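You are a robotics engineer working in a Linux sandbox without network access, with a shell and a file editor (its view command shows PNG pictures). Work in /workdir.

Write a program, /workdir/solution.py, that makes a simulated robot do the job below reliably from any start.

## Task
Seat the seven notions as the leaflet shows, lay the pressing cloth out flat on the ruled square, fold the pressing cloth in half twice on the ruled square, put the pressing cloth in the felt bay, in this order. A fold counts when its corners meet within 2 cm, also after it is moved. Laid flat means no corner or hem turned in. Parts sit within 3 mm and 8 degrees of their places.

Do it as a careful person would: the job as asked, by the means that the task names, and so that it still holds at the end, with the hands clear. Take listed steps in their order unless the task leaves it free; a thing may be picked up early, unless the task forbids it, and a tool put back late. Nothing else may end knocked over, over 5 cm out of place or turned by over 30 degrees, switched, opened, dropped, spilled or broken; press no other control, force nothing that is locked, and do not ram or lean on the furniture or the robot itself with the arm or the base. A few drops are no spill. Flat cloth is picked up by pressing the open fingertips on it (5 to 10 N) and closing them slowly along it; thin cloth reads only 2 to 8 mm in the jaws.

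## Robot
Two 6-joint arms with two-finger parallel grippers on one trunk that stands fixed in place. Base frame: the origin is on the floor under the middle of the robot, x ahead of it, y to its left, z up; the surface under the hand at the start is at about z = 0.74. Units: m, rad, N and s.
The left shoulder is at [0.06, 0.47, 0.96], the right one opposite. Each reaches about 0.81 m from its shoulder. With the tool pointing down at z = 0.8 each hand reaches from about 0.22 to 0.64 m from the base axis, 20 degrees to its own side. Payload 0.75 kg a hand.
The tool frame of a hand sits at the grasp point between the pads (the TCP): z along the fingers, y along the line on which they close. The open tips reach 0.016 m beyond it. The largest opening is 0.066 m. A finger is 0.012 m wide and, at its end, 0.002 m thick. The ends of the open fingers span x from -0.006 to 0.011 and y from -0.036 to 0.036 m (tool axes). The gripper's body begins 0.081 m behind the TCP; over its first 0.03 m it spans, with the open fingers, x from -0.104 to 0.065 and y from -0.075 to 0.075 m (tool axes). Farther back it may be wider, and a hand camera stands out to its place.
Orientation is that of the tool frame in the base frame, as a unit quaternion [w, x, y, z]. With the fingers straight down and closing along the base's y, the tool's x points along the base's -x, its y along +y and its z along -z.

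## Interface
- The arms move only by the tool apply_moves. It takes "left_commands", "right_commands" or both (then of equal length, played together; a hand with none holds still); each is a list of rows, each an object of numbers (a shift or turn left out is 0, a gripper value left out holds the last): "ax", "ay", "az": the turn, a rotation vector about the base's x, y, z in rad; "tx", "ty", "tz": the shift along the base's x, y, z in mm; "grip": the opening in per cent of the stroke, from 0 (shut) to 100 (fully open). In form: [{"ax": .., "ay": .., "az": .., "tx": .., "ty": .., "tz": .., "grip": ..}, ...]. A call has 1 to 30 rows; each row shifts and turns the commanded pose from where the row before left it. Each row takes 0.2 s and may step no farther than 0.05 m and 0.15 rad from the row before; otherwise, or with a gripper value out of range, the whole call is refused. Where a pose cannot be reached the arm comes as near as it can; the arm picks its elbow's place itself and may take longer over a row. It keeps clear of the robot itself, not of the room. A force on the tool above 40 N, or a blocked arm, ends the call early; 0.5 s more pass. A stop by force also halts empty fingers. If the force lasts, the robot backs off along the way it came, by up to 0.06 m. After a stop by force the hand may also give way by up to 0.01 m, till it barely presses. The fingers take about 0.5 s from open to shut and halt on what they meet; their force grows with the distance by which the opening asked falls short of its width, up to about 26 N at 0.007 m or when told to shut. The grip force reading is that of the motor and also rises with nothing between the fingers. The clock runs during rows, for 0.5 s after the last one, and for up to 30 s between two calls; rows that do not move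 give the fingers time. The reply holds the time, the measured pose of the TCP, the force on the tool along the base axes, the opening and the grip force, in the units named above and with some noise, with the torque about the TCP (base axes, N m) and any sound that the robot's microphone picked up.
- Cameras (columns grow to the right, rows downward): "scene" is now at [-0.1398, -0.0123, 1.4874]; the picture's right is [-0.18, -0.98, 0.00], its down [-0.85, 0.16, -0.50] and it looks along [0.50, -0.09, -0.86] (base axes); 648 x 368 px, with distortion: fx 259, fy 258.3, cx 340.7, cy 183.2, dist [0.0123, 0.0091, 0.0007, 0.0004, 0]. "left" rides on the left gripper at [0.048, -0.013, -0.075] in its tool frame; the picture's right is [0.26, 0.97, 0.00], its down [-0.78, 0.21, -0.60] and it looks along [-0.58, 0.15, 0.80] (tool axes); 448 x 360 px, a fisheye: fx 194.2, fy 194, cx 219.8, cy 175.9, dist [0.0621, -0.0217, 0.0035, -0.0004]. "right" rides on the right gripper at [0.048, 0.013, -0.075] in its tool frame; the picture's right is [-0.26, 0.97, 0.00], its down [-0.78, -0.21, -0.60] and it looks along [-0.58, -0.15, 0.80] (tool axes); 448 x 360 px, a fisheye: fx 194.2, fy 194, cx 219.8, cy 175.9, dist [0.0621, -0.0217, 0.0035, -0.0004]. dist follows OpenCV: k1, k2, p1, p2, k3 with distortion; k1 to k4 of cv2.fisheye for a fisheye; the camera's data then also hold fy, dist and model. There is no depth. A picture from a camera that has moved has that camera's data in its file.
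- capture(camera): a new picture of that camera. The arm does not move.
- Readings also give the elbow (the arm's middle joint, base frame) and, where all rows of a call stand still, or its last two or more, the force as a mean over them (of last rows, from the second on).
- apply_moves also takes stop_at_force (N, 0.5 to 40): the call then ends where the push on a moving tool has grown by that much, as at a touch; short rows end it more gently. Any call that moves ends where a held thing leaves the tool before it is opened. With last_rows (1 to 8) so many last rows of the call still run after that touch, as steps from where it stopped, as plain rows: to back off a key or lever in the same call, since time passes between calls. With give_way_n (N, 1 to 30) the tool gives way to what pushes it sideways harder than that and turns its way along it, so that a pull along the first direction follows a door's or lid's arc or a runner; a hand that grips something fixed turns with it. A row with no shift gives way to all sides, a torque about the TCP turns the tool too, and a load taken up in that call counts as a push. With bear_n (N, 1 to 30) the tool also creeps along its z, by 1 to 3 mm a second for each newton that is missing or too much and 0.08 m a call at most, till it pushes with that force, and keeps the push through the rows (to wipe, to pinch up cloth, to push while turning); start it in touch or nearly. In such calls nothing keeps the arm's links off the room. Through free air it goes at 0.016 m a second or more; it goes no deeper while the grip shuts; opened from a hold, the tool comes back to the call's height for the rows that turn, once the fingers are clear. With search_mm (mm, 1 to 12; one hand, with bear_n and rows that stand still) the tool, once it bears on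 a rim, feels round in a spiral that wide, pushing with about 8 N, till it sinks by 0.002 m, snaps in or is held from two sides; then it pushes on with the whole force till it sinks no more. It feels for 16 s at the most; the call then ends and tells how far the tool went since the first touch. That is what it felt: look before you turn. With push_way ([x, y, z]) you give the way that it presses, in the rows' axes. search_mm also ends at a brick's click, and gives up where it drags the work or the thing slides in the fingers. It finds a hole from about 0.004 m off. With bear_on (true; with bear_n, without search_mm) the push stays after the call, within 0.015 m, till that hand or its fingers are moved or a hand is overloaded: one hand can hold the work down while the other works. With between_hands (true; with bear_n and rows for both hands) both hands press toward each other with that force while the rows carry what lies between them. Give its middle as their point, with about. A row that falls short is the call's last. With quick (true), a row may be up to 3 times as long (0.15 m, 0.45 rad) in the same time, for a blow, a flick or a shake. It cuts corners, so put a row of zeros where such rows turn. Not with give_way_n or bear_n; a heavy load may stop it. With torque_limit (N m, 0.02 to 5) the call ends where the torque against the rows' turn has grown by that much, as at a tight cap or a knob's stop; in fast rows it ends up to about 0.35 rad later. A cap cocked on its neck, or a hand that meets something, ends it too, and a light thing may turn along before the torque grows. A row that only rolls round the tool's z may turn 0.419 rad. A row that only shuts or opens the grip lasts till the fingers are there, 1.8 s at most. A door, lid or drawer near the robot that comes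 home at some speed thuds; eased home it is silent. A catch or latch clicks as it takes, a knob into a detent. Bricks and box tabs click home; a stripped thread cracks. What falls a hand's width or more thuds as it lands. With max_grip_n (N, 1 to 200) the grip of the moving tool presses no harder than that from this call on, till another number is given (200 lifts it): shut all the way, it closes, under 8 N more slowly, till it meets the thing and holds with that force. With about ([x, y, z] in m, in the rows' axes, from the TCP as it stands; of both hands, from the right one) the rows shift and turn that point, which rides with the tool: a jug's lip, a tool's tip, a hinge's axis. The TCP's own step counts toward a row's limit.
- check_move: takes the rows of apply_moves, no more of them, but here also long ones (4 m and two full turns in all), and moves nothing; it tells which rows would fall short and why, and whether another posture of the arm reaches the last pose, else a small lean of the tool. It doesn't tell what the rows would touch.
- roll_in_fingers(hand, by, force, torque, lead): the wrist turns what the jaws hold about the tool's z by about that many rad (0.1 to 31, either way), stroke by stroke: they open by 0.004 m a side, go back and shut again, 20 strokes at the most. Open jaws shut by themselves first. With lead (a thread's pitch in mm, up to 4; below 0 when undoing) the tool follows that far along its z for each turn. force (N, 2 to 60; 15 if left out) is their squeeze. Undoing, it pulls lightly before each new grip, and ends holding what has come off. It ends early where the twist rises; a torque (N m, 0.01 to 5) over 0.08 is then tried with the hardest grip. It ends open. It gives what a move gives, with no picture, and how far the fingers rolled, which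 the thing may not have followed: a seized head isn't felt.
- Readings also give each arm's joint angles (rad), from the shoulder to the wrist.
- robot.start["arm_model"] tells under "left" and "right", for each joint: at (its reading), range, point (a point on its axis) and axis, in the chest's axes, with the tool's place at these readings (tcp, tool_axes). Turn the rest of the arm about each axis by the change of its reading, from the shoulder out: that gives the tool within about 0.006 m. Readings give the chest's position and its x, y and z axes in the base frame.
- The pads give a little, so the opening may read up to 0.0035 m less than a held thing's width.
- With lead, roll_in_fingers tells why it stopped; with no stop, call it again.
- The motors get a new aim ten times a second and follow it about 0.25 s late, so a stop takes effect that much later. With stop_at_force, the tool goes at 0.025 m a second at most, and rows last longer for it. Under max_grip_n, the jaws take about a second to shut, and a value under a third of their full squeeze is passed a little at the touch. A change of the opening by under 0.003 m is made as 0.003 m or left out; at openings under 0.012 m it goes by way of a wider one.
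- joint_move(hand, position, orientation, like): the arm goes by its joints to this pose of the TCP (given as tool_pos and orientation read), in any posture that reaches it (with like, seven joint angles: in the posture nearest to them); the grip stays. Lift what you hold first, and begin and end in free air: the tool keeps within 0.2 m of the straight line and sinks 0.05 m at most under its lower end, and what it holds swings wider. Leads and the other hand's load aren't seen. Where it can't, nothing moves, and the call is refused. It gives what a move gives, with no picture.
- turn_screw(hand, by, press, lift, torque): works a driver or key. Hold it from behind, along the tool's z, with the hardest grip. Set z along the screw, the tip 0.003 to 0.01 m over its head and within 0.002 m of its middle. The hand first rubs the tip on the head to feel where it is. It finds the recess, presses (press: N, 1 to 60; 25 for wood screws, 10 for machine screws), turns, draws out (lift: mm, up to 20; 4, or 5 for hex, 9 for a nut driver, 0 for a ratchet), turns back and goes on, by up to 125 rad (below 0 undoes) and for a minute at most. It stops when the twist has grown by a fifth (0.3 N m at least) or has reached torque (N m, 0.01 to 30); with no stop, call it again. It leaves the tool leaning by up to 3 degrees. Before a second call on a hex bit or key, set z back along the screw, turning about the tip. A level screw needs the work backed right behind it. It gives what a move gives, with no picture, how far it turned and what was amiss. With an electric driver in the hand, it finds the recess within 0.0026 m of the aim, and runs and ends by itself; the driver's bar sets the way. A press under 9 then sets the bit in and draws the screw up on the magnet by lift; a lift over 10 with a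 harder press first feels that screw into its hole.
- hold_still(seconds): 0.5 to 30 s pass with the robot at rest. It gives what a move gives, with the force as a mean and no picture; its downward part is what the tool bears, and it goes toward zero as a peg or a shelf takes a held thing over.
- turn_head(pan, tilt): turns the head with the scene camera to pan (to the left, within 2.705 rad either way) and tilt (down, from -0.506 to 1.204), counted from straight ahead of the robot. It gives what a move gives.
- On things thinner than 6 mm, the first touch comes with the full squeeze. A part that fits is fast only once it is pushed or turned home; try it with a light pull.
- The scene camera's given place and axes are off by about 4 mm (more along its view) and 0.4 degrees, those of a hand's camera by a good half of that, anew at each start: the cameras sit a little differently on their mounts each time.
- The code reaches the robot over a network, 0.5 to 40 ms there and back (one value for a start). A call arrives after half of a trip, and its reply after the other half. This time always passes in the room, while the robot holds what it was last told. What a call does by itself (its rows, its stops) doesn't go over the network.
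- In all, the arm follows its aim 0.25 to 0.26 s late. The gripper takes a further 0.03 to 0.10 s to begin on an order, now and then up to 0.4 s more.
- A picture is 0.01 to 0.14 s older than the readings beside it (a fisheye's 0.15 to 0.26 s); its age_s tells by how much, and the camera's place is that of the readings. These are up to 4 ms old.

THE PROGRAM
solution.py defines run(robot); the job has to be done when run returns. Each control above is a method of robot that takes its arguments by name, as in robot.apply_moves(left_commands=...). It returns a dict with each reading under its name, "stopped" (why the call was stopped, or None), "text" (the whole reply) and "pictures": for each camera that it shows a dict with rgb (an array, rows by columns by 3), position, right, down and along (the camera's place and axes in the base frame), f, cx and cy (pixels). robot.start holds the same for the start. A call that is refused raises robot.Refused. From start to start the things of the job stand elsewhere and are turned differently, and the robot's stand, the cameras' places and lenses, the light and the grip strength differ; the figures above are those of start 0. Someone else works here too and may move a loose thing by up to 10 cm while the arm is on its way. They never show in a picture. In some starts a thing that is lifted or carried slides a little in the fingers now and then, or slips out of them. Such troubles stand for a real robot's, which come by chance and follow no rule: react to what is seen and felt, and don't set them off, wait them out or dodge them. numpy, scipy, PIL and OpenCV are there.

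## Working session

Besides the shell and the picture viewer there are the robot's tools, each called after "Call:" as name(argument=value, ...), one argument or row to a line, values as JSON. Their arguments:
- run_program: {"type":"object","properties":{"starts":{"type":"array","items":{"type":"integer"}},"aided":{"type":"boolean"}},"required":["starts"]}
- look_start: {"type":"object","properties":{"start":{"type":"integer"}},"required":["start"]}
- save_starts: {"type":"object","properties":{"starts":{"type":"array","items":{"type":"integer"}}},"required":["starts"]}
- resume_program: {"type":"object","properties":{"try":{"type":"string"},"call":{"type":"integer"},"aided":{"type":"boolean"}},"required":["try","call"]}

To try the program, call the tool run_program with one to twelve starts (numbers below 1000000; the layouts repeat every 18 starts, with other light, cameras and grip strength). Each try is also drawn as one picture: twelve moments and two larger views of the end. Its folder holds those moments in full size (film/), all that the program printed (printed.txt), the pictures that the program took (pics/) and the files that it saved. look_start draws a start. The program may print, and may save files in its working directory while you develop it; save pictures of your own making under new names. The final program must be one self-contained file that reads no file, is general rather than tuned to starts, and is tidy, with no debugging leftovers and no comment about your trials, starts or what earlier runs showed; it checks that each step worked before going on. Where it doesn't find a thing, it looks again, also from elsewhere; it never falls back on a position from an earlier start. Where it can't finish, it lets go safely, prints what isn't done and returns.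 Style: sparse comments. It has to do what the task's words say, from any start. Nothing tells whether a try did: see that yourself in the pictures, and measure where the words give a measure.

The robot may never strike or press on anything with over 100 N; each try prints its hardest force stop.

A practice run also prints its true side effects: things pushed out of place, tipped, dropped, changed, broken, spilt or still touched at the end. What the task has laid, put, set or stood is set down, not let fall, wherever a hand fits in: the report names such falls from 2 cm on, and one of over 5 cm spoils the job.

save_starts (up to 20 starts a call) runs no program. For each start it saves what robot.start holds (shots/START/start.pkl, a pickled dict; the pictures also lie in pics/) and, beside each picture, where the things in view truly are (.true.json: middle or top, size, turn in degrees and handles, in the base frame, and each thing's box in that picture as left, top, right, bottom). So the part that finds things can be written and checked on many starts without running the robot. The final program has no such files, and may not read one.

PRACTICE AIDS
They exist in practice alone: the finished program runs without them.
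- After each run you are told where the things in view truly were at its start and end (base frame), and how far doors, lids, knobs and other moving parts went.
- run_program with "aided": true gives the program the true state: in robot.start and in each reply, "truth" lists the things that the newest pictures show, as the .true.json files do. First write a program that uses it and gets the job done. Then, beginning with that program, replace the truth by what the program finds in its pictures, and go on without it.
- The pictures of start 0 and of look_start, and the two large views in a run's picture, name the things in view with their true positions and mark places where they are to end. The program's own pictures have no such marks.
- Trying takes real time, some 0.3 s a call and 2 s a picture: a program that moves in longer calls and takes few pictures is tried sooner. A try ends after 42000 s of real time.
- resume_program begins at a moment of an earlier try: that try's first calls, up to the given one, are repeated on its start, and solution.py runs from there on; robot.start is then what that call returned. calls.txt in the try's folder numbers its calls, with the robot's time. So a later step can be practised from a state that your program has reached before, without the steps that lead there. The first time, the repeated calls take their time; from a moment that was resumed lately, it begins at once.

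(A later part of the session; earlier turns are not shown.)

```bash
cd /workdir && ls && cat src/a_geometry.py
```

```text
build.py
common.py
dev.py
devhook.py
e.py
e1.py
e2.py
e3.py
e4.py
e5.py
e6.py
geo.py
kin.py
matfit.py
mont.py
pics
plot.py
pnp0.pkl
pnp5.pkl
runs
sheet.py
shots
solution.py
src
start0
t_finger.py
view
"""Seats the notions in the fitting tray, then spreads, folds and stows the pressing cloth."""
import copy
import itertools

import cv2
import numpy as np
from scipy import ndimage
from scipy.spatial.transform import Rotation

TABLE = 0.74
UP = np.array([0.0, 0.0, 1.0])
DOWN = np.diag([-1.0, 1.0, -1.0])


class Failed(Exception):
    pass


def unit(v):
    v = np.asarray(v, float)
    return v / (np.linalg.norm(v, axis=-1, keepdims=True) + 1e-12)


def length(v):
    return np.linalg.norm(v, axis=-1)


def turn(rotvec):
    return cv2.Rodrigues(np.asarray(rotvec, float))[0]


def turn_between(a, b):
    return Rotation.from_matrix(b @ a.T).as_rotvec()


def heading(angle):
    return np.stack([np.cos(angle), np.sin(angle), np.zeros_like(angle)], -1)


def bearing(v):
    return np.arctan2(v[1], v[0])


def wrap(angle, period=2 * np.pi):
    return (angle + period / 2) % period - period / 2


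def at_height(p, z):
    return np.array([p[0], p[1], z])


class Pose:
    def __init__(self, p, R):
        self.p, self.R = np.array(p, float), np.array(R, float)

    def __call__(self, local):
        return np.asarray(local, float) @ self.R.T + self.p

    def local(self, world):
        return (np.asarray(world, float) - self.p) @ self.R

    def __mul__(self, other):
        return Pose(self(other.p), self.R @ other.R)

    def inverse(self):
        return Pose(-self.p @ self.R, self.R.T)

    def nudged(self, twist):
        return Pose(self.p + twist[:3], turn(twist[3:]) @ self.R)

    def shifted(self, shift):
        return Pose(self.p + shift, self.R)

    def twist_to(self, other):
        return np.r_[other.p - self.p, turn_between(self.R, other.R)]


def flat_pose(x, y, yaw, z=TABLE):
    return Pose([x, y, z], turn(UP * yaw))


class View:
    """One picture with its lens and the camera's pose."""

    def __init__(self, picture):
        self.rgb = np.asarray(picture["rgb"])[..., :3].astype(np.float32)
        u, _, v = np.linalg.svd(np.array([picture["right"], picture["down"], picture["along"]], float).T)
        self.pose = Pose(picture["position"], u @ v)
        self.focal = np.array([picture["f"], picture["fy"]], float)
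        self.centre = np.array([picture["cx"], picture["cy"]], float)
        self.dist = np.array(picture["dist"], float)
        self.fisheye = picture["model"] == "fisheye"

    def placed(self, pose):
        view = copy.copy(self)
        view.pose = pose
        return view

    def pixel(self, q):
        x, y, z, k = q[..., 0], q[..., 1], q[..., 2], self.dist
        if self.fisheye:
            r = np.hypot(x, y) + 1e-12
            t = np.arctan2(r, z)
            s = t * t
            d = t * (1 + s * (k[0] + s * (k[1] + s * (k[2] + s * k[3])))) / r
            u, v = x * d, y * d
        else:
            z = np.maximum(z, 0.02)
            x, y = x / z, y / z
            s = x * x + y * y
            d = 1 + s * (k[0] + s * (k[1] + s * k[4]))
            u = x * d + 2 * k[2] * x * y + k[3] * (s + 2 * x * x)
            v = y * d + k[2] * (s + 2 * y * y) + 2 * k[3] * x * y
        return np.stack([u, v], -1) * self.focal + self.centre

    def project(self, points):
        return self.pixel(self.pose.local(points))

    def ray(self, uv):
        m, k = (np.asarray(uv, float) - self.centre) / self.focal, self.dist
        if self.fisheye:
            d = length(m) + 1e-12
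            t = d
            for _ in range(8):
                s = t * t
                t = d / (1 + s * (k[0] + s * (k[1] + s * (k[2] + s * k[3]))))
            q = np.concatenate([m * (np.sin(t) / d)[..., None], np.cos(t)[..., None]], -1)
        else:
            q = np.concatenate([m, np.ones(m.shape[:-1] + (1,))], -1)
            for _ in range(6):
                q[..., :2] -= (self.pixel(q) - uv) / self.focal
        return unit(q) @ self.pose.R.T

    def on_level(self, uv, z):
        ray = self.ray(uv)
        return self.pose.p + ray * ((z - self.pose.p[2]) / ray[..., 2])[..., None]


def sample(image, uv):
    flat = np.asarray(uv, np.float32).reshape(-1, 2)
    width = 1024
    padded = np.zeros((-(-len(flat) // width) * width, 2), np.float32)
    padded[:len(flat)] = flat
    values = cv2.remap(image, padded.reshape(-1, width, 2), None, cv2.INTER_LINEAR)
    return values.reshape((-1,) + image.shape[2:])[:len(flat)].reshape(np.shape(uv)[:-1] + image.shape[2:])


def blur(image, sigma):
    return cv2.GaussianBlur(np.asarray(image, np.float32), (0, 0), sigma)


def disc(radius):
    return cv2.getStructuringElement(cv2.MORPH_ELLIPSE, (2 * radius + 1, 2 * radius + 1))


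class Plan:
    """A level raster seen from above: rows run along x, columns along y."""

    def __init__(self, xs, ys, cell, z=TABLE):
        self.origin, self.cell, self.z = np.array([xs[0], ys[0]]), cell, z
        x, y = np.meshgrid(np.arange(xs[0], xs[1], cell), np.arange(ys[0], ys[1], cell), indexing="ij")
        self.points = np.stack([x, y, np.full_like(x, z)], -1)

    def draw(self, view, image=None):
        return sample(view.rgb if image is None else image, view.project(self.points))

    def index(self, points):
        return ((np.asarray(points)[..., :2] - self.origin) / self.cell)[..., ::-1]

    def point(self, index):
        xy = np.asarray(index, float)[..., ::-1] * self.cell + self.origin
        return np.concatenate([xy, np.full(xy.shape[:-1] + (1,), self.z)], -1)


def segment(a, b, count):
    a, b = np.array(a, float), np.array(b, float)
    points = a + (b - a) * ((np.arange(count) + 0.5) / count)[:, None]
    return points, np.tile(unit(b - a), (count, 1))


def circle(centre, radius, count):
    angles = (np.arange(count) + 0.5) * 2 * np.pi / count
    return np.array(centre, float) + radius * heading(angles), heading(angles + np.pi / 2)


def joined(curves):
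    return tuple(np.concatenate(part) for part in zip(*curves))


class Fit:
    """Moves a model's curves onto the peaks of a response that is searched across them.

    curves(x) gives pixels and pixels a little farther along; response(uv) rates profiles,
    which run to the right of the curves as the picture shows them.
    """

    def __init__(self, curves, response, spread, spans, start=None, least=0.04, noise=0.3):
        prior = np.diag(1 / np.square(spread))
        self.x = np.zeros(len(spread)) if start is None else np.array(start, float)
        self.info = prior * 0
        for span in spans:
            uv, ahead = curves(self.x)
            normal = unit(ahead - uv)[:, ::-1] * [-1, 1]
            steps = np.arange(-span - 3, span + 3.01, 0.5)
            offset, self.strength = self.peaks(response(uv[:, None] + normal[:, None] * steps[:, None]), steps, span)
            found = self.strength > least
            aim = (uv * normal).sum(1) + offset
            for _ in range(3):
                miss = (curves(self.x)[0] * normal).sum(1) - aim
                slope = np.stack([((curves(self.x + 1e-5 * e)[0] * normal).sum(1) - aim - miss) / 1e-5
                                  for e in np.eye(len(spread))], 1)
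                weight = found / (1 + (miss / max(0.5, span / 4)) ** 2) ** (1 if span > 3 else 2) / noise ** 2
                self.info = slope.T @ (slope * weight[:, None])
                self.x = self.x - np.linalg.solve(self.info + prior, slope.T @ (weight * miss) + prior @ self.x)
        self.miss = np.where(found, (curves(self.x)[0] * normal).sum(1) - aim, np.inf)
        self.good = np.abs(self.miss) < 0.8
        self.sigma = np.sqrt(np.diag(np.linalg.inv(self.info + prior)))

    @staticmethod
    def peaks(profiles, steps, span):
        left, mid, right, steps = profiles[:, :-2], profiles[:, 1:-1], profiles[:, 2:], steps[1:-1]
        rating = np.where((mid >= left) & (mid >= right) & (np.abs(steps) <= span), mid, 0)
        best = (np.arange(len(mid)), np.argmax(rating * np.exp(-0.5 * (steps / span) ** 2), 1))
        bend = np.minimum(left[best] - 2 * mid[best] + right[best], -1e-9)
        return steps[best[1]] + np.clip(0.25 * (left[best] - right[best]) / bend, -0.5, 0.5), rating[best]


def rise(profiles):
    return 4 * ndimage.gaussian_filter1d(profiles, 2.0, axis=1, order=1, mode="nearest")
```

```bash
cd /workdir && cat src/b_robot.py
```

```text
JOINTS = [0, 1, 3, 4, 5, 6]
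PLAY = np.array([5.0, 10.0, 9.0, 1.0, 2.0, 2.0]) * 1e-3
# Joint zeros, sag of shoulder and elbow, tool offset, base offset and base yaw.
ARM_SPREAD = np.r_[np.radians([1.5, 1, 1, 4, 3, 3]), 0.01, 0.02, [0.001] * 3, [0.006] * 3, 0.006, 0.006, 0.002, 0.006]
PAD = np.array([0.003, 0.0, 0.0])
TIP = 0.016
OPENING = 0.066
REACH = 0.575
FINGER_OUTLINE = np.array([[-0.0115, 0.0356, -0.0141], [-0.0009, 0.0326, 0.0153],
                           [0.0089, 0.0329, 0.016], [0.0119, 0.0438, -0.0027]])


def tool_axes(yaw, lean=(0.0, 0.0)):
    """Fingers down with the camera looking toward yaw, then leaning so that they point along lean."""
    return turn([lean[1], -lean[0], 0.0]) @ turn(UP * yaw) @ DOWN


def yaw_and_lean(R):
    angle = np.arccos(np.clip(-R[2, 2], -1, 1))
    lean = unit(R[:2, 2]) * angle
    return bearing(-(turn([-lean[1], lean[0], 0.0]) @ R)[:, 0]), lean


class Arm:
    """An arm whose true pose is learnt from its camera; poses are those of the middle of its pads."""

    def __init__(self, name, start):
        model, chest = start["arm_model"][name], np.array(start["chest position"])
        self.name, self.side = name, 1 if name == "left" else -1
        self.zero = np.array(model["at"])[JOINTS]
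        self.limits = np.array(model["range"])[JOINTS]
        self.pivots = np.array(model["point"])[JOINTS] + chest
        self.axes = unit(np.array(model["axis"])[JOINTS])
        u, _, v = np.linalg.svd(np.array(model["tool_axes"]).T)
        self.rest = Pose(np.array(model["tcp"]) + chest, u @ v)
        self.shoulder = self.pivots[1]
        self.errors, self.doubt = np.zeros(len(ARM_SPREAD)), np.diag(ARM_SPREAD ** 2)
        self.mount_error = np.zeros(3)
        self.slack = np.zeros(6)
        self.read(start)

    def read(self, reply):
        w, x, y, z = reply[self.name + "_orientation"]
        self.reading = Pose(reply[self.name + "_tool_pos"], Rotation.from_quat([x, y, z, w]).as_matrix())
        angles = np.array(reply[self.name + "_joint angles"])[JOINTS]
        self.q = self.solve(self.reading, angles, lambda q: self.nominal(q)[0])
        self.pose = self.true(self.q)
        self.width = reply[self.name + "_grip_width"]
        self.force = np.array(reply[self.name + "_force"])

    def nominal(self, q):
        R, t, axes, pivots = np.eye(3), np.zeros(3), [], []
        for axis, pivot, angle in zip(self.axes, self.pivots, q - self.zero):
            axes.append(R @ axis)
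            pivots.append(R @ pivot + t)
            R = R @ turn(axis * angle)
            t = pivots[-1] - R @ pivot
        pose = Pose(t, R) * self.rest
        return pose, np.vstack([np.cross(axes, pose.p - np.array(pivots)).T, np.array(axes).T])

    def true(self, q, errors=None):
        e = self.errors if errors is None else errors
        bent = q + e[:6]
        bent[1:3] += e[6:8] * self.nominal(q)[1][2, 1:3]
        return Pose(e[14:17], turn(UP * e[17])) * self.nominal(bent)[0] * Pose(e[8:11] + PAD, turn(e[11:14]))

    def solve(self, goal, q, forward=None):
        forward = forward or self.true
        for _ in range(12):
            miss = forward(q).twist_to(goal)
            if length(miss) < 2e-5:
                break
            J = self.nominal(q)[1]
            q = q + np.clip(np.linalg.solve(J.T @ J + 1e-5 * np.eye(6), J.T @ miss), -0.4, 0.4)
        return q

    def learn(self, twist, info):
        slope = np.stack([self.pose.twist_to(self.true(self.q, self.errors + 1e-5 * e)) / 1e-5
                          for e in np.eye(len(self.errors))], 1)
        info = info @ np.linalg.inv(np.eye(6) + np.diag([0.0005 ** 2] * 3 + [0.002 ** 2] * 3) @ info)
        self.doubt = np.linalg.inv(np.linalg.inv(self.doubt) + slope.T @ info @ slope)
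        self.errors = self.errors + self.doubt @ slope.T @ info @ twist
        self.doubt += np.diag((ARM_SPREAD / 50) ** 2)
        self.pose = self.true(self.q)

    def outward(self, p):
        return bearing(np.asarray(p)[:2] - self.shoulder[:2])

    def lean_to_reach(self, p, limit=REACH):
        """The least outward lean with which the pads get to p."""
        way = heading(self.outward(p))
        for angle in np.radians(np.arange(0, 90, 1.0)):
            if length(p - 0.2 * (way * np.sin(angle) - UP * np.cos(angle)) - self.shoulder) < limit:
                break
        return way[:2] * angle

    def over(self, p, yaw=None):
        p = np.array(p, float)
        return Pose(p, tool_axes(self.outward(p) if yaw is None else yaw, self.lean_to_reach(p)))

    def between(self, a, b, part):
        (yaw_a, lean_a), (yaw_b, lean_b) = yaw_and_lean(a.R), yaw_and_lean(b.R)
        yaw_a, yaw_b = (self.outward(p) + wrap(yaw - self.outward(p)) for p, yaw in ((a.p, yaw_a), (b.p, yaw_b)))
        return Pose(a.p + (b.p - a.p) * part, tool_axes(yaw_a + (yaw_b - yaw_a) * part, lean_a + (lean_b - lean_a) * part))

    def rows(self, poses):
        """Rows through these poses, with each joint's friction taken up ahead of its motion."""
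        rows, q, slack = [], self.q, self.slack
        last = self.nominal(q + slack)[0]
        for pose in poses:
            ahead = self.solve(pose, q)
            slack = np.clip(slack + np.clip(8 * (ahead - q), -1.2 * PLAY, 1.2 * PLAY), -PLAY, PLAY)
            q, command = ahead, self.nominal(ahead + slack)[0]
            step = last.twist_to(command)
            step /= max(1, length(step[:3]) / 0.049, length(step[3:]) / 0.148)
            last = last.nudged(step)
            rows.append(dict(zip(("tx", "ty", "tz", "ax", "ay", "az"), map(float, step * [1e3, 1e3, 1e3, 1, 1, 1]))))
        return rows, q + slack


class Rig:
    def __init__(self, robot):
        self.robot = robot
        self.left, self.right = self.arms = [Arm(name, robot.start) for name in ("left", "right")]
        self.scene_fix = Pose(np.zeros(3), np.eye(3))
        self.mat = None

    def take(self, reply):
        for arm in self.arms:
            arm.read(reply)
        self.reply = reply
        return not reply["stopped"] and "out of reach" not in reply["text"]

    def play(self, paths, grips=None, **options):
        """Runs one pose a row for each arm; False if the call stopped or fell short."""
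        count = len(next(iter(paths.values())))
        for first in range(0, count, 30):
            commands, aims = {}, {}
            for arm, poses in paths.items():
                rows, aims[arm] = arm.rows(poses[first:first + 30])
                if grips and arm in grips:
                    for row, width in zip(rows, np.broadcast_to(grips[arm], count)[first:]):
                        row["grip"] = float(np.clip(100 * width / OPENING, 0, 100))
                commands[arm.name + "_commands"] = rows
            done = self.take(self.robot.apply_moves(**commands, **options))
            for arm, aim in aims.items():
                arm.slack = np.clip(aim - arm.q, -PLAY, PLAY) * done
            if not done:
                return False
        return True

    def move(self, routes, step=0.03, grips=None, **options):
        """Takes the arms together along lists of waypoints, easing in and out."""
        routes = {arm: [arm.pose] + (route if isinstance(route, list) else [route]) for arm, route in routes.items()}
        legs = []
        for i in range(len(next(iter(routes.values()))) - 1):
            size = 1e-4
            for arm, route in routes.items():
                swing = 4 * length(route[i].twist_to(arm.between(route[i], route[i + 1], 0.25))[3:])
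                size = max(size, length(route[i + 1].p - route[i].p) / step, swing / min(0.11, 8 * step))
            legs.append(size)
        marks = np.r_[0, np.cumsum(legs)]
        speeds = np.ones(int(np.ceil(marks[-1])))
        if marks[-1] * step > 0.012 and step > 0.006:
            speeds = np.r_[0.4, speeds, 0.5, 0.2, 0.05]
        places = np.interp(np.cumsum(speeds) / speeds.sum() * marks[-1], marks, np.arange(len(marks)))
        paths = {arm: [arm.between(route[i], route[i + 1], t - i) for t in places for i in [min(int(t), len(legs) - 1)]]
                 for arm, route in routes.items()}
        return self.play(paths, grips, **options)

    def settle(self, goals, within=0.001, tries=8):
        for _ in range(tries):
            misses = {arm: arm.pose.twist_to(goal) for arm, goal in goals.items()}
            off = {arm: goals[arm] for arm, miss in misses.items() if length(miss[:3]) > within or length(miss[3:]) > 0.015}
            if not off:
                return True
            if not self.move(off, step=0.01):
                return False
        return False

    def go(self, arm, route, step=0.03, width=None, within=0.004):
        route = route if isinstance(route, list) else [route]
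        done = self.move({arm: route}, step, None if width is None else {arm: width})
        if done:
            self.settle({arm: route[-1]}, within)
        return done

    def grip(self, widths, rows=1, **options):
        """Takes the fingers to these openings, evenly over the rows."""
        commands = {arm.name + "_commands": [{"grip": float(np.clip(100 * w / OPENING, 0, 100))}
                                             for w in np.linspace(arm.width, width, rows + 1)[1:]]
                    for arm, width in widths.items()}
        return self.take(self.robot.apply_moves(**commands, **options))

    def pause(self, seconds=0.5):
        self.take(self.robot.hold_still(seconds=seconds))

    def look(self, arm):
        self.pause()
        view = View(self.robot.capture(camera=arm.name)["pictures"][arm.name])
        view.mount = (arm.reading.inverse() * view.pose).shifted(-PAD - arm.mount_error)
        return view.placed(arm.pose * view.mount)

    def scene(self):
        view = View(self.robot.capture(camera="scene")["pictures"]["scene"])
        return view.placed(self.scene_fix * view.pose)

    def park(self, *arms):
        routes = {}
        for arm in arms:
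            rest = arm.over([0.33, arm.side * 0.5, 1.02], 0.0)
            routes[arm] = [arm.pose.shifted(UP * np.clip(0.93 - arm.pose.p[2], 0, 0.2)), rest]
        self.move(routes, step=0.035)


def fingers_offset(view):
    """How far the open fingers lie from where the camera's given mount puts them."""
    curves = []
    for side in (1, -1):
        corners = FINGER_OUTLINE * [1, side, 1] - PAD
        for a, b, count in zip(corners, corners[1:], (14, 6, 14)):
            ends = [a + (b - a) * 0.15, b - (b - a) * 0.15]
            curves.append(segment(*ends[::-side], count))
    points, along = joined(curves)
    view, grey = view.placed(view.mount), view.rgb.mean(-1) / 255
    fit = Fit(lambda x: (view.project(points + x), view.project(points + x + 1e-4 * along)),
              lambda uv: rise(sample(grey, uv)), [0.003] * 3, [12, 8, 4, 2], least=0.08)
    return fit.x if fit.good.mean() > 0.7 else None
```

```bash
cd /workdir && cat src/c_mat.py && cat build.py devhook.py common.py dev.py sheet.py
```

```text
MAT = np.array([0.36, 0.38])
MAT_LINES = joined([segment(*(np.array([[t, -0.5, 0], [t, 0.5, 0]])[:, order] * np.r_[MAT, 1]), 32)
                    for t in np.arange(-3, 4) / 8 for order in ([0, 1, 2], [1, 0, 2])])


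def ruled_lines(rgb, size=7):
    """Where a picture is green, and how strongly pale lines stand out on that green."""
    smooth = blur(rgb, 0.8)
    ground = cv2.morphologyEx(smooth, cv2.MORPH_OPEN, np.ones((size, size), np.uint8))
    r, g, b = np.moveaxis(ground, -1, 0)
    green = ((g > 1.02 * r) & (g > 1.02 * b) & (2 * g > 1.1 * (r + b)) & (g > 60) & (r > 0.55 * g)).astype(np.float32)
    return green, (smooth[..., 0] - r) / (g + 20) * cv2.erode(green, np.ones((3, 3), np.uint8))


def along_ridges(ridges):
    return lambda uv: ndimage.gaussian_filter1d(sample(ridges, uv), 1.5, axis=1)


def find_mat(view):
    green, ridges = ruled_lines(view.rgb, 5)
    plan = Plan((0.0, 0.95), (-0.7, 0.5), 0.004)
    seen = plan.draw(view, green)
    lines = blur(np.clip(plan.draw(view, ridges) / 0.05, 0, 1), 1.0)
    stencil = Plan((-0.26, 0.261), (-0.26, 0.261), 0.004)
    best = (0, None)
    for yaw in np.radians(np.arange(-30, 31, 2)):
        local = flat_pose(0, 0, yaw).local(stencil.points)[..., :2] / MAT
        edge = np.abs(local).max(-1)
        area = np.where(edge < 0.5, 1, -1.0 * (edge < 0.55)).astype(np.float32)
        ruled = ((np.abs(wrap(local, 1 / 8)).min(-1) < 0.01) & (edge < 0.48)).astype(np.float32)
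        rating = cv2.filter2D(seen, -1, area, borderType=0) + cv2.filter2D(lines, -1, ruled, borderType=0)
        _, top, _, place = cv2.minMaxLoc(rating)
        if top > best[0]:
            best = (top, np.r_[plan.point(place)[:2], yaw])
    if best[0] < 3000:
        return None
    points, along = MAT_LINES

    def curves(x):
        mat = flat_pose(*(best[1] + x))
        return view.project(mat(points)), view.project(mat(points + 1e-4 * along))

    fit = Fit(curves, along_ridges(ridges), [0.01, 0.01, 0.05], [4, 3, 2], least=0.015)
    return flat_pose(*(best[1] + fit.x)) if np.isfinite(fit.miss).sum() > 120 else None


def fit_on_mat(view, mat, pivot, spread, spans, start=None):
    """The twist about the pivot that brings a view's camera into line with the mat's ruling."""
    points, along = mat(MAT_LINES[0]), MAT_LINES[1] @ mat.R.T
    hold = Pose(pivot, np.eye(3))
    mount = hold.inverse() * view.pose

    def curves(x):
        moved = view.placed(hold.nudged(x) * mount)
        return moved.project(points), moved.project(points + 1e-4 * along)

    if not hasattr(view, "ridges"):
        view.green, view.ridges = ruled_lines(view.rgb, 7 if view.fisheye else 5)
    fit = Fit(curves, along_ridges(view.ridges), spread, spans, start, least=0.03 if view.fisheye else 0.015)
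    fit.view = view.placed(hold.nudged(fit.x) * mount)
    return fit


def first_fit_on_mat(view, mat, pivot):
    """As fit_on_mat, for an arm that may be several degrees off."""
    view.green, view.ridges = ruled_lines(view.rgb)
    near = blur(np.clip(view.ridges / 0.1, 0, 1), 3)
    cells = (np.array(list(itertools.product(range(-5, 5), range(-5, 5)))) + 0.5) / 8
    centres, inside = mat(np.c_[cells * MAT, np.zeros(len(cells))]), np.abs(cells).max(1) < 0.5
    hold, points = Pose(pivot, np.eye(3)), mat(MAT_LINES[0])
    mount = hold.inverse() * view.pose

    def on_green(moved):
        return sample(view.green, moved.project(centres)) @ np.where(inside, 1, -1)

    def rating(x):
        moved = view.placed(hold.nudged(x) * mount)
        return sample(near, moved.project(points)).sum() + on_green(moved)

    shifts = [np.zeros(3)] + [0.012 * heading(a) for a in np.arange(4) * np.pi / 2]
    starts = [np.r_[shift, np.radians(angles)] for shift in shifts
              for angles in itertools.product(np.arange(-9, 10, 3), repeat=3)]
    fits = [fit_on_mat(view, mat, pivot, [0.015] * 3 + [0.1] * 3, [12, 8, 5, 3, 2], x)
            for x in sorted(starts, key=rating)[-8:]]
    return max(fits, key=lambda fit: fit.good.sum() + 5 * on_green(fit.view) - 4 * (length(fit.x[:3]) / 0.008) ** 2)


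def look_on_mat(rig, arm):
    """A picture whose camera is placed by the mat's ruling, from which the arm learns too."""
    view = rig.look(arm)
    fit = fit_on_mat(view, rig.mat, arm.pose.p, [0.004] * 3 + [0.02] * 3, [10, 6, 3, 2])
    fit.view.sure = fit.good.sum() > 70 and fit.good.sum() > 0.7 * np.isfinite(fit.miss).sum()
    if not fit.view.sure:
        view.sure = False
        return view
    arm.learn(fit.x, fit.info)
    return fit.view


def calibrate_scene(rig):
    for pan, tilt in ((-0.1, 0.9), (-0.25, 1.0), (0.1, 1.0), (-0.1, 0.75)):
        rig.take(rig.robot.turn_head(pan=pan, tilt=tilt))
        rig.pause()
        view = rig.scene()
        rig.mat = find_mat(view)
        if rig.mat is not None:
            fit = fit_on_mat(view, rig.mat, view.pose.p, [0.005, 0.005, 0.008] + [0.007] * 3, [3, 2, 2])
            rig.scene_fix = fit.view.pose * view.pose.inverse()
            return fit.view
    raise Failed("the ruled square was not found")


def calibrate_arm(rig, arm):
    x, y = rig.mat.p[:2]
    near = np.clip(y + arm.side * 0.1, -0.3, 0.04) if arm.side < 0 else max(y + 0.12, 0.0)
    stations = [(x - 0.06, near, 0.97, -0.5), (x - 0.08, near - 0.03 * arm.side, 0.9, 0.0), (x, near, 0.9, -0.9)]
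    known = 0
    for *p, swing in stations + [(a, b, c + 0.03, d + 0.3) for a, b, c, d in stations]:
        rig.go(arm, arm.over(p, arm.outward(p) - arm.side * swing), width=OPENING, within=0.02)
        if known:
            known += look_on_mat(rig, arm).sure
        else:
            view = rig.look(arm)
            offset = fingers_offset(view)
            if offset is None:
                continue
            view.mount = view.mount.shifted(-offset)
            fit = first_fit_on_mat(view.placed(arm.pose * view.mount), rig.mat, arm.pose.p)
            if fit.good.sum() > 150 and length(fit.x[:3]) < 0.028:
                arm.mount_error, known = offset, 1
                arm.learn(fit.x, fit.info)
        if known == 3:
            return
    raise Failed(f"the {arm.name} camera could not be matched to the ruled square")
import sys, glob, pickle
src="\n\n".join(open(f).read() for f in sorted(glob.glob('/workdir/src/*.py')))
if len(sys.argv)>1:
    src+="\n\n"+open('/workdir/devhook.py').read()+"\n\n"
    if len(sys.argv)>2:
        S=pickle.load(open(glob.glob(f'/workdir/runs/{sys.argv[2]}*/log.pkl')[0],'rb'))[1]
        src+="STATE="+repr(S[max(S)])+"\n"
    src+=open(sys.argv[1]).read()
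open('/workdir/solution.py','w').write(src)
compile(src,'solution','exec')
import pickle, traceback, time
np.set_printoptions(precision=4,suppress=True,linewidth=170)
LOG=[]
class Spy:
    def __init__(s,r): s.r=r; s.start=r.start; s.Refused=r.Refused; s.n=0; s.truth={}; s.note(r.start); s.clock=0
    def note(s,rep):
        for t in rep.get('truth',None) or []: s.truth[t['name']]=t
    def __getattr__(s,k):
        f=getattr(s.r,k)
        def g(**kw):
            rep=f(**kw); s.n+=1; s.note(rep); s.clock=rep.get('clock',s.clock)
            if k!='check_move' and (rep['stopped'] or 'out of reach' in rep['text']):
                print('   [call',s.n,'stop]',rep['stopped'],[l[:150] for l in rep['text'].split('\n') if 'out of reach' in l])
            if 'sound' in rep['text'] or 'heard' in rep['text']: print('   [call',s.n,']',[l[:150] for l in rep['text'].split('\n') if 'sound' in l or 'heard' in l])
            return rep
        return g
def keep(tag,view,**extra):
    v=copy.copy(view); d=dict(tag=tag,call=SPY.n,jpg=cv2.imencode('.png',v.rgb.astype(np.uint8))[1].tobytes(),p=v.pose.p,R=v.pose.R,focal=v.focal,centre=v.centre,dist=v.dist,fisheye=v.fisheye,truth=copy.deepcopy(SPY.truth),**extra)
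    if hasattr(v,'mount'): d['mount']=(v.mount.p,v.mount.R)
    LOG.append(d)
def state(rig):
    return dict(mat=(rig.mat.p.tolist(),rig.mat.R.tolist()),fix=(rig.scene_fix.p.tolist(),rig.scene_fix.R.tolist()),arms=[(a.errors.tolist(),a.doubt.tolist(),a.mount_error.tolist()) for a in rig.arms])
def restore(rig,s):
    rig.mat=Pose(*s['mat']); rig.scene_fix=Pose(*s['fix'])
    for a,(e,d,m) in zip(rig.arms,s['arms']): a.errors=np.array(e); a.doubt=np.array(d); a.mount_error=np.array(m); a.pose=a.true(a.q)
STATES={}
def mark(rig,tag):
    STATES[SPY.n]=state(rig); print('== call',SPY.n,'t',SPY.clock,tag)
def devrun(robot,body):
    global SPY
    SPY=Spy(robot)
    try: body(SPY)
    except Exception: print(traceback.format_exc()[-1500:])
    pickle.dump((LOG,STATES),open('log.pkl','wb'))
def pinch(rig,arm,p,yaw,width=0.04,force=6,pics=True):
    g=arm.over(at_height(p,TABLE+TIP),yaw)
    g=g.shifted(at_height(p,TABLE)-g([0,0,TIP]))
    rig.go(arm,g.shifted(UP*0.06),width=width)
    rig.go(arm,g.shifted(UP*0.006),step=0.015,within=0.002)
    if pics: keep('pre',rig.look(arm))
    rep=rig.robot.apply_moves(**{arm.name+'_commands':[{}]*4},bear_n=force,push_way=[0,0,-1]); rig.take(rep)
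    print('bear',arm.pose([0,0,TIP])-at_height(p,TABLE),arm.force,rep['clock'])
    rig.grip({arm:0.0},rows=10,bear_n=force,push_way=[0,0,-1]); rep=rig.reply
    print('shut',arm.pose([0,0,TIP])-at_height(p,TABLE),arm.force,arm.width,rep[arm.name+'_grip_force'],rep['clock'])
    rig.go(arm,g.shifted(UP*0.04),step=0.01,within=0.01)
    print('lift',arm.width)
    if pics: keep('lift',rig.look(arm))
def corners(rig,tag='scene'):
    keep(tag,rig.scene()); t=rig.robot.truth['pressing cloth']; print(tag,t['own_corners'],t['lies_open'],t['top_z'])
    return np.array(t['own_corners'])+OFF
def resume(robot):
    global OFF
    rig=Rig(robot); restore(rig,STATE); keep('scene',rig.scene()); OFF=rig.mat.p-robot.truth['ruled square']['top']
    return rig,rig.left,rig.right
def run(robot): devrun(robot,body)
import glob, pickle, json, sys
def source(parts=None):
    return "\n\n".join(open(f).read() for f in sorted(glob.glob('/workdir/src/*.py')) if parts is None or f.split('/')[-1][0] in parts)
exec(compile(source(),'merged','exec'))
open('/workdir/view/merged.py','w').write(source())
from mont import montage
np.set_printoptions(precision=4,suppress=True,linewidth=170)
def loadpic(f):
    p=json.load(open(f[:-4]+'.json')); p['rgb']=cv2.imread(f)[:,:,::-1].copy(); return p
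def show(f,rgb): cv2.imwrite('/workdir/view/'+f+'.png',np.ascontiguousarray(np.clip(rgb,0,255).astype(np.uint8)[:,:,::-1]))
def truth(s):
    t={}
    for c in ['scene','left','right']:
        for th in json.load(open(f'/workdir/shots/{s}/pics/000_{c}.true.json'))['things']: t[th['name']]=th
    return t
def shot(s): return pickle.load(open(f'/workdir/shots/{s}/start.pkl','rb'))
def qR(q): return Rotation.from_quat([q[1],q[2],q[3],q[0]]).as_matrix()
def big(rgb,S): return cv2.resize(np.clip(rgb,0,255).astype(np.uint8),None,fx=S,fy=S,interpolation=cv2.INTER_CUBIC)
def dots(im,uv,S,col=(255,0,0),r=1):
    for u in np.reshape(uv,(-1,2)):
        if np.all(abs(u)<5000): cv2.circle(im,tuple((((u+0.5)*S-0.5)*16).astype(int)),int(r*16),col,-1,cv2.LINE_AA,4)
def views(run):
    L,S=pickle.load(open(glob.glob(f'/workdir/runs/{run}*/log.pkl')[0],'rb')); out=[]
    for d in L:
        v=View.__new__(View); v.rgb=cv2.imdecode(np.frombuffer(d['jpg'],np.uint8),1).astype(np.float32); v.pose=Pose(d['p'],d['R'])
        for k in d:
            if k not in ('p','R','jpg'): setattr(v,k,d[k])
        if 'mount' in d: v.mount=Pose(*d['mount'])
        out.append(v)
    return out
def topview(v,xs,ys,cell,z=TABLE): return Plan(xs,ys,cell,z).draw(v)[::-1,::-1].copy()
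def label(im,t):
    im=np.ascontiguousarray(np.clip(im,0,255).astype(np.uint8)); cv2.putText(im,str(t),(3,14),0,0.45,(255,255,0),1); return im
def upright(v): return v.rgb[::-1,::-1] if v.fisheye else v.rgb
from dev import *
V=views(sys.argv[1]); a=sys.argv[2:]
if a and a[0]!='all': V=[v for v in V if any(v.tag.startswith(t) for t in a[0].split(','))]
cols=int(a[1]) if len(a)>1 else 4; sc=float(a[2]) if len(a)>2 else 1.0
if len(a)>3: V=eval('V['+a[3]+']')
ims=[]
for v in V:
    im=upright(v) if v.fisheye else topview(v,(0.16,0.16+0.54),(-0.6,0.6),0.0015)[:,176:624] if v.tag=='mid' else cv2.resize(v.rgb[60:340,150:520],(448,339),interpolation=cv2.INTER_CUBIC)
    ims.append(label(im,f'{v.call} {v.tag}'))
show('a',montage(ims,cols,sc))
```

View /workdir/start0/pics/000_scene.png

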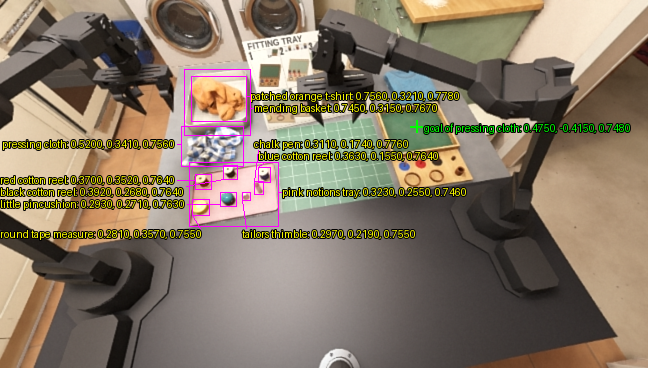

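```bash
cd /workdir && ls runs && ls runs/006* runs/006*/ | head -30 && cat e3.py && python3 -c "
from dev import *
for k,t in truth(0).items(): print(t)
"
```

```text
002_start1
003_start0
004_start0
004_start5
005_start0
006_start0
006_start3
007_start0
008_start0
009_start0
010_start0
011_start0
012_start0
runs/006_start0:
calls.txt
film
film.png
log.pkl
pics
printed.txt
solution.py

runs/006_start0/:
calls.txt
film
film.png
log.pkl
pics
printed.txt
solution.py

runs/006_start3:
calls.txt
film
film.png
log.pkl
pics
printed.txt
solution.py

runs/006_start3/:
calls.txt
film
def body(robot):
    rig,L,R=resume(robot)
    rig.go(L,L.over([0.51,0.33,0.87],0.0)); keep('cloth',rig.look(L))
    C=np.array(robot.truth['pressing cloth']['own_corners'])+OFF
    pinch(rig,L,C[0]+[0.003,-0.016,0],np.radians(0))
    rig.go(L,Pose([0.45,0.33,1.19],tool_axes(-0.5,[0.7,-0.4])),step=0.025); corners(rig)
    rig.go(L,Pose([0.42,0.0,1.19],tool_axes(-0.9,[0.6,-0.8])),step=0.025); rig.pause(1); corners(rig)
    rig.go(R,Pose([0.36,-0.25,0.98],tool_axes(1.3,[0.15,0.7]))); keep('hang',rig.look(R))
    mark(rig,'hanging')
    rig.park(R)
    rig.go(L,Pose([0.45,-0.12,1.19],tool_axes(-0.9,[0.7,-1.0])),step=0.025)
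    rig.go(L,[Pose([0.45,-0.12,1.12],tool_axes(-0.9,[0.7,-1.0])),L.over([0.3,0.12,0.85])],step=0.02); corners(rig)
{'name': 'blue cotton reel', 'centre': [0.363, 0.155, 0.764], 'size': [0.032, 0.03, 0.04], 'yaw': 179.0, 'tilt': 0, 'foot_top_z': [0.744, 0.784], 'box': [337, 74, 364, 98]}
{'name': 'red cotton reel', 'centre': [0.37, 0.352, 0.764], 'size': [0.032, 0.03, 0.04], 'yaw': -89.0, 'tilt': 0, 'foot_top_z': [0.744, 0.784], 'box': [402, 66, 428, 93]}
{'name': 'black cotton reel', 'centre': [0.392, 0.268, 0.764], 'size': [0.032, 0.03, 0.04], 'yaw': 78.0, 'tilt': 0, 'foot_top_z': [0.744, 0.784], 'box': [378, 80, 403, 104]}
{'name': 'tailors thimble', 'centre': [0.297, 0.219, 0.755], 'size': [0.021, 0.02, 0.023], 'yaw': 163.0, 'tilt': 0, 'foot_top_z': [0.744, 0.767], 'box': [361, 43, 379, 59]}
{'name': 'round tape measure', 'centre': [0.281, 0.357, 0.755], 'size': [0.045, 0.045, 0.022], 'yaw': 74.0, 'tilt': 0, 'foot_top_z': [0.744, 0.766], 'box': [395, 21, 430, 62]}
{'name': 'little pincushion', 'centre': [0.293, 0.271, 0.763], 'size': [0.038, 0.038, 0.038], 'yaw': -150.0, 'tilt': 0, 'foot_top_z': [0.744, 0.782], 'box': [373, 31, 406, 64]}
{'name': 'chalk pen', 'centre': [0.311, 0.174, 0.776], 'size': [0.016, 0.016, 0.064], 'yaw': 47.0, 'tilt': 0, 'foot_top_z': [0.744, 0.808], 'box': [346, 52, 371, 68]}
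{'name': 'pressing cloth', 'centre': [0.52, 0.341, 0.756], 'corners': [[0.473, 0.446, 0.741], [0.461, 0.26, 0.748], [0.577, 0.243, 0.755], [0.589, 0.436, 0.741]], 'top_z': 0.789, 'own_corners': [[0.473, 0.446, 0.741], [0.46, 0.3, 0.74], [0.578, 0.287, 0.741], [0.589, 0.436, 0.741]], 'lies_open': 0.3, 'box': [373, 95, 432, 146]}
{'name': 'ruled square', 'top': [0.4, -0.08, 0.74], 'size': [0.38, 0.36], 'yaw': -90.0}
{'name': 'felt bay', 'top': [0.475, -0.415, 0.748], 'size': [0.236, 0.216], 'yaw': -90.0}
{'name': 'pink notions tray', 'centre': [0.323, 0.255, 0.746], 'size': [0.27, 0.19, 0.012], 'yaw': -89.0, 'tilt': 0, 'foot_top_z': [0.74, 0.752], 'box': [299, -29, 449, 134]}
{'name': 'patched orange t-shirt', 'centre': [0.756, 0.321, 0.778], 'corners': [[0.642, 0.295, 0.75], [0.76, 0.221, 0.746], [0.847, 0.295, 0.762], [0.781, 0.412, 0.796]], 'top_z': 0.858, 'own_corners': [[0.786, 0.298, 0.745], [0.728, 0.309, 0.745], [0.661, 0.288, 0.745], [0.806, 0.364, 0.745]], 'lies_open': 0.17, 'neck': [0.721, 0.325, 0.804], 'box': [362, 195, 408, 230]}
{'name': 'mending basket', 'centre': [0.745, 0.315, 0.767], 'size': [0.22, 0.29, 0.055], 'yaw': -90.0, 'tilt': 0, 'foot_top_z': [0.74, 0.795], 'box': [359, 194, 398, 231]}
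```

```bash
cd /workdir && python3 -c "
from dev import *
for r in ('006_start0','006_start3'):
    print([(v.tag,v.call) for v in views(r)])
" && python3 sheet.py 006_start0 all 4 1.0
```

```text
[('scene', 4), ('tray', 25), ('tray', 30), ('tray', 33), ('tray', 41), ('tray', 46), ('tray', 50), ('tray', 56), ('tray', 62), ('pink', 81), ('pink', 85), ('pink', 92), ('blue cotton reel', 100), ('tailors thimble', 110), ('round tape measure', 115), ('little pincushion', 122), ('chalk pen', 127), ('scene', 129)]
[('scene', 4), ('tray', 20), ('tray', 26), ('tray', 30), ('tray', 33), ('tray', 38), ('tray', 43), ('tray', 49), ('tray', 55), ('pink', 79), ('pink', 83), ('pink', 88), ('blue cotton reel', 92), ('tailors thimble', 96), ('round tape measure', 100), ('little pincushion', 106), ('chalk pen', 113), ('scene', 115)]
```

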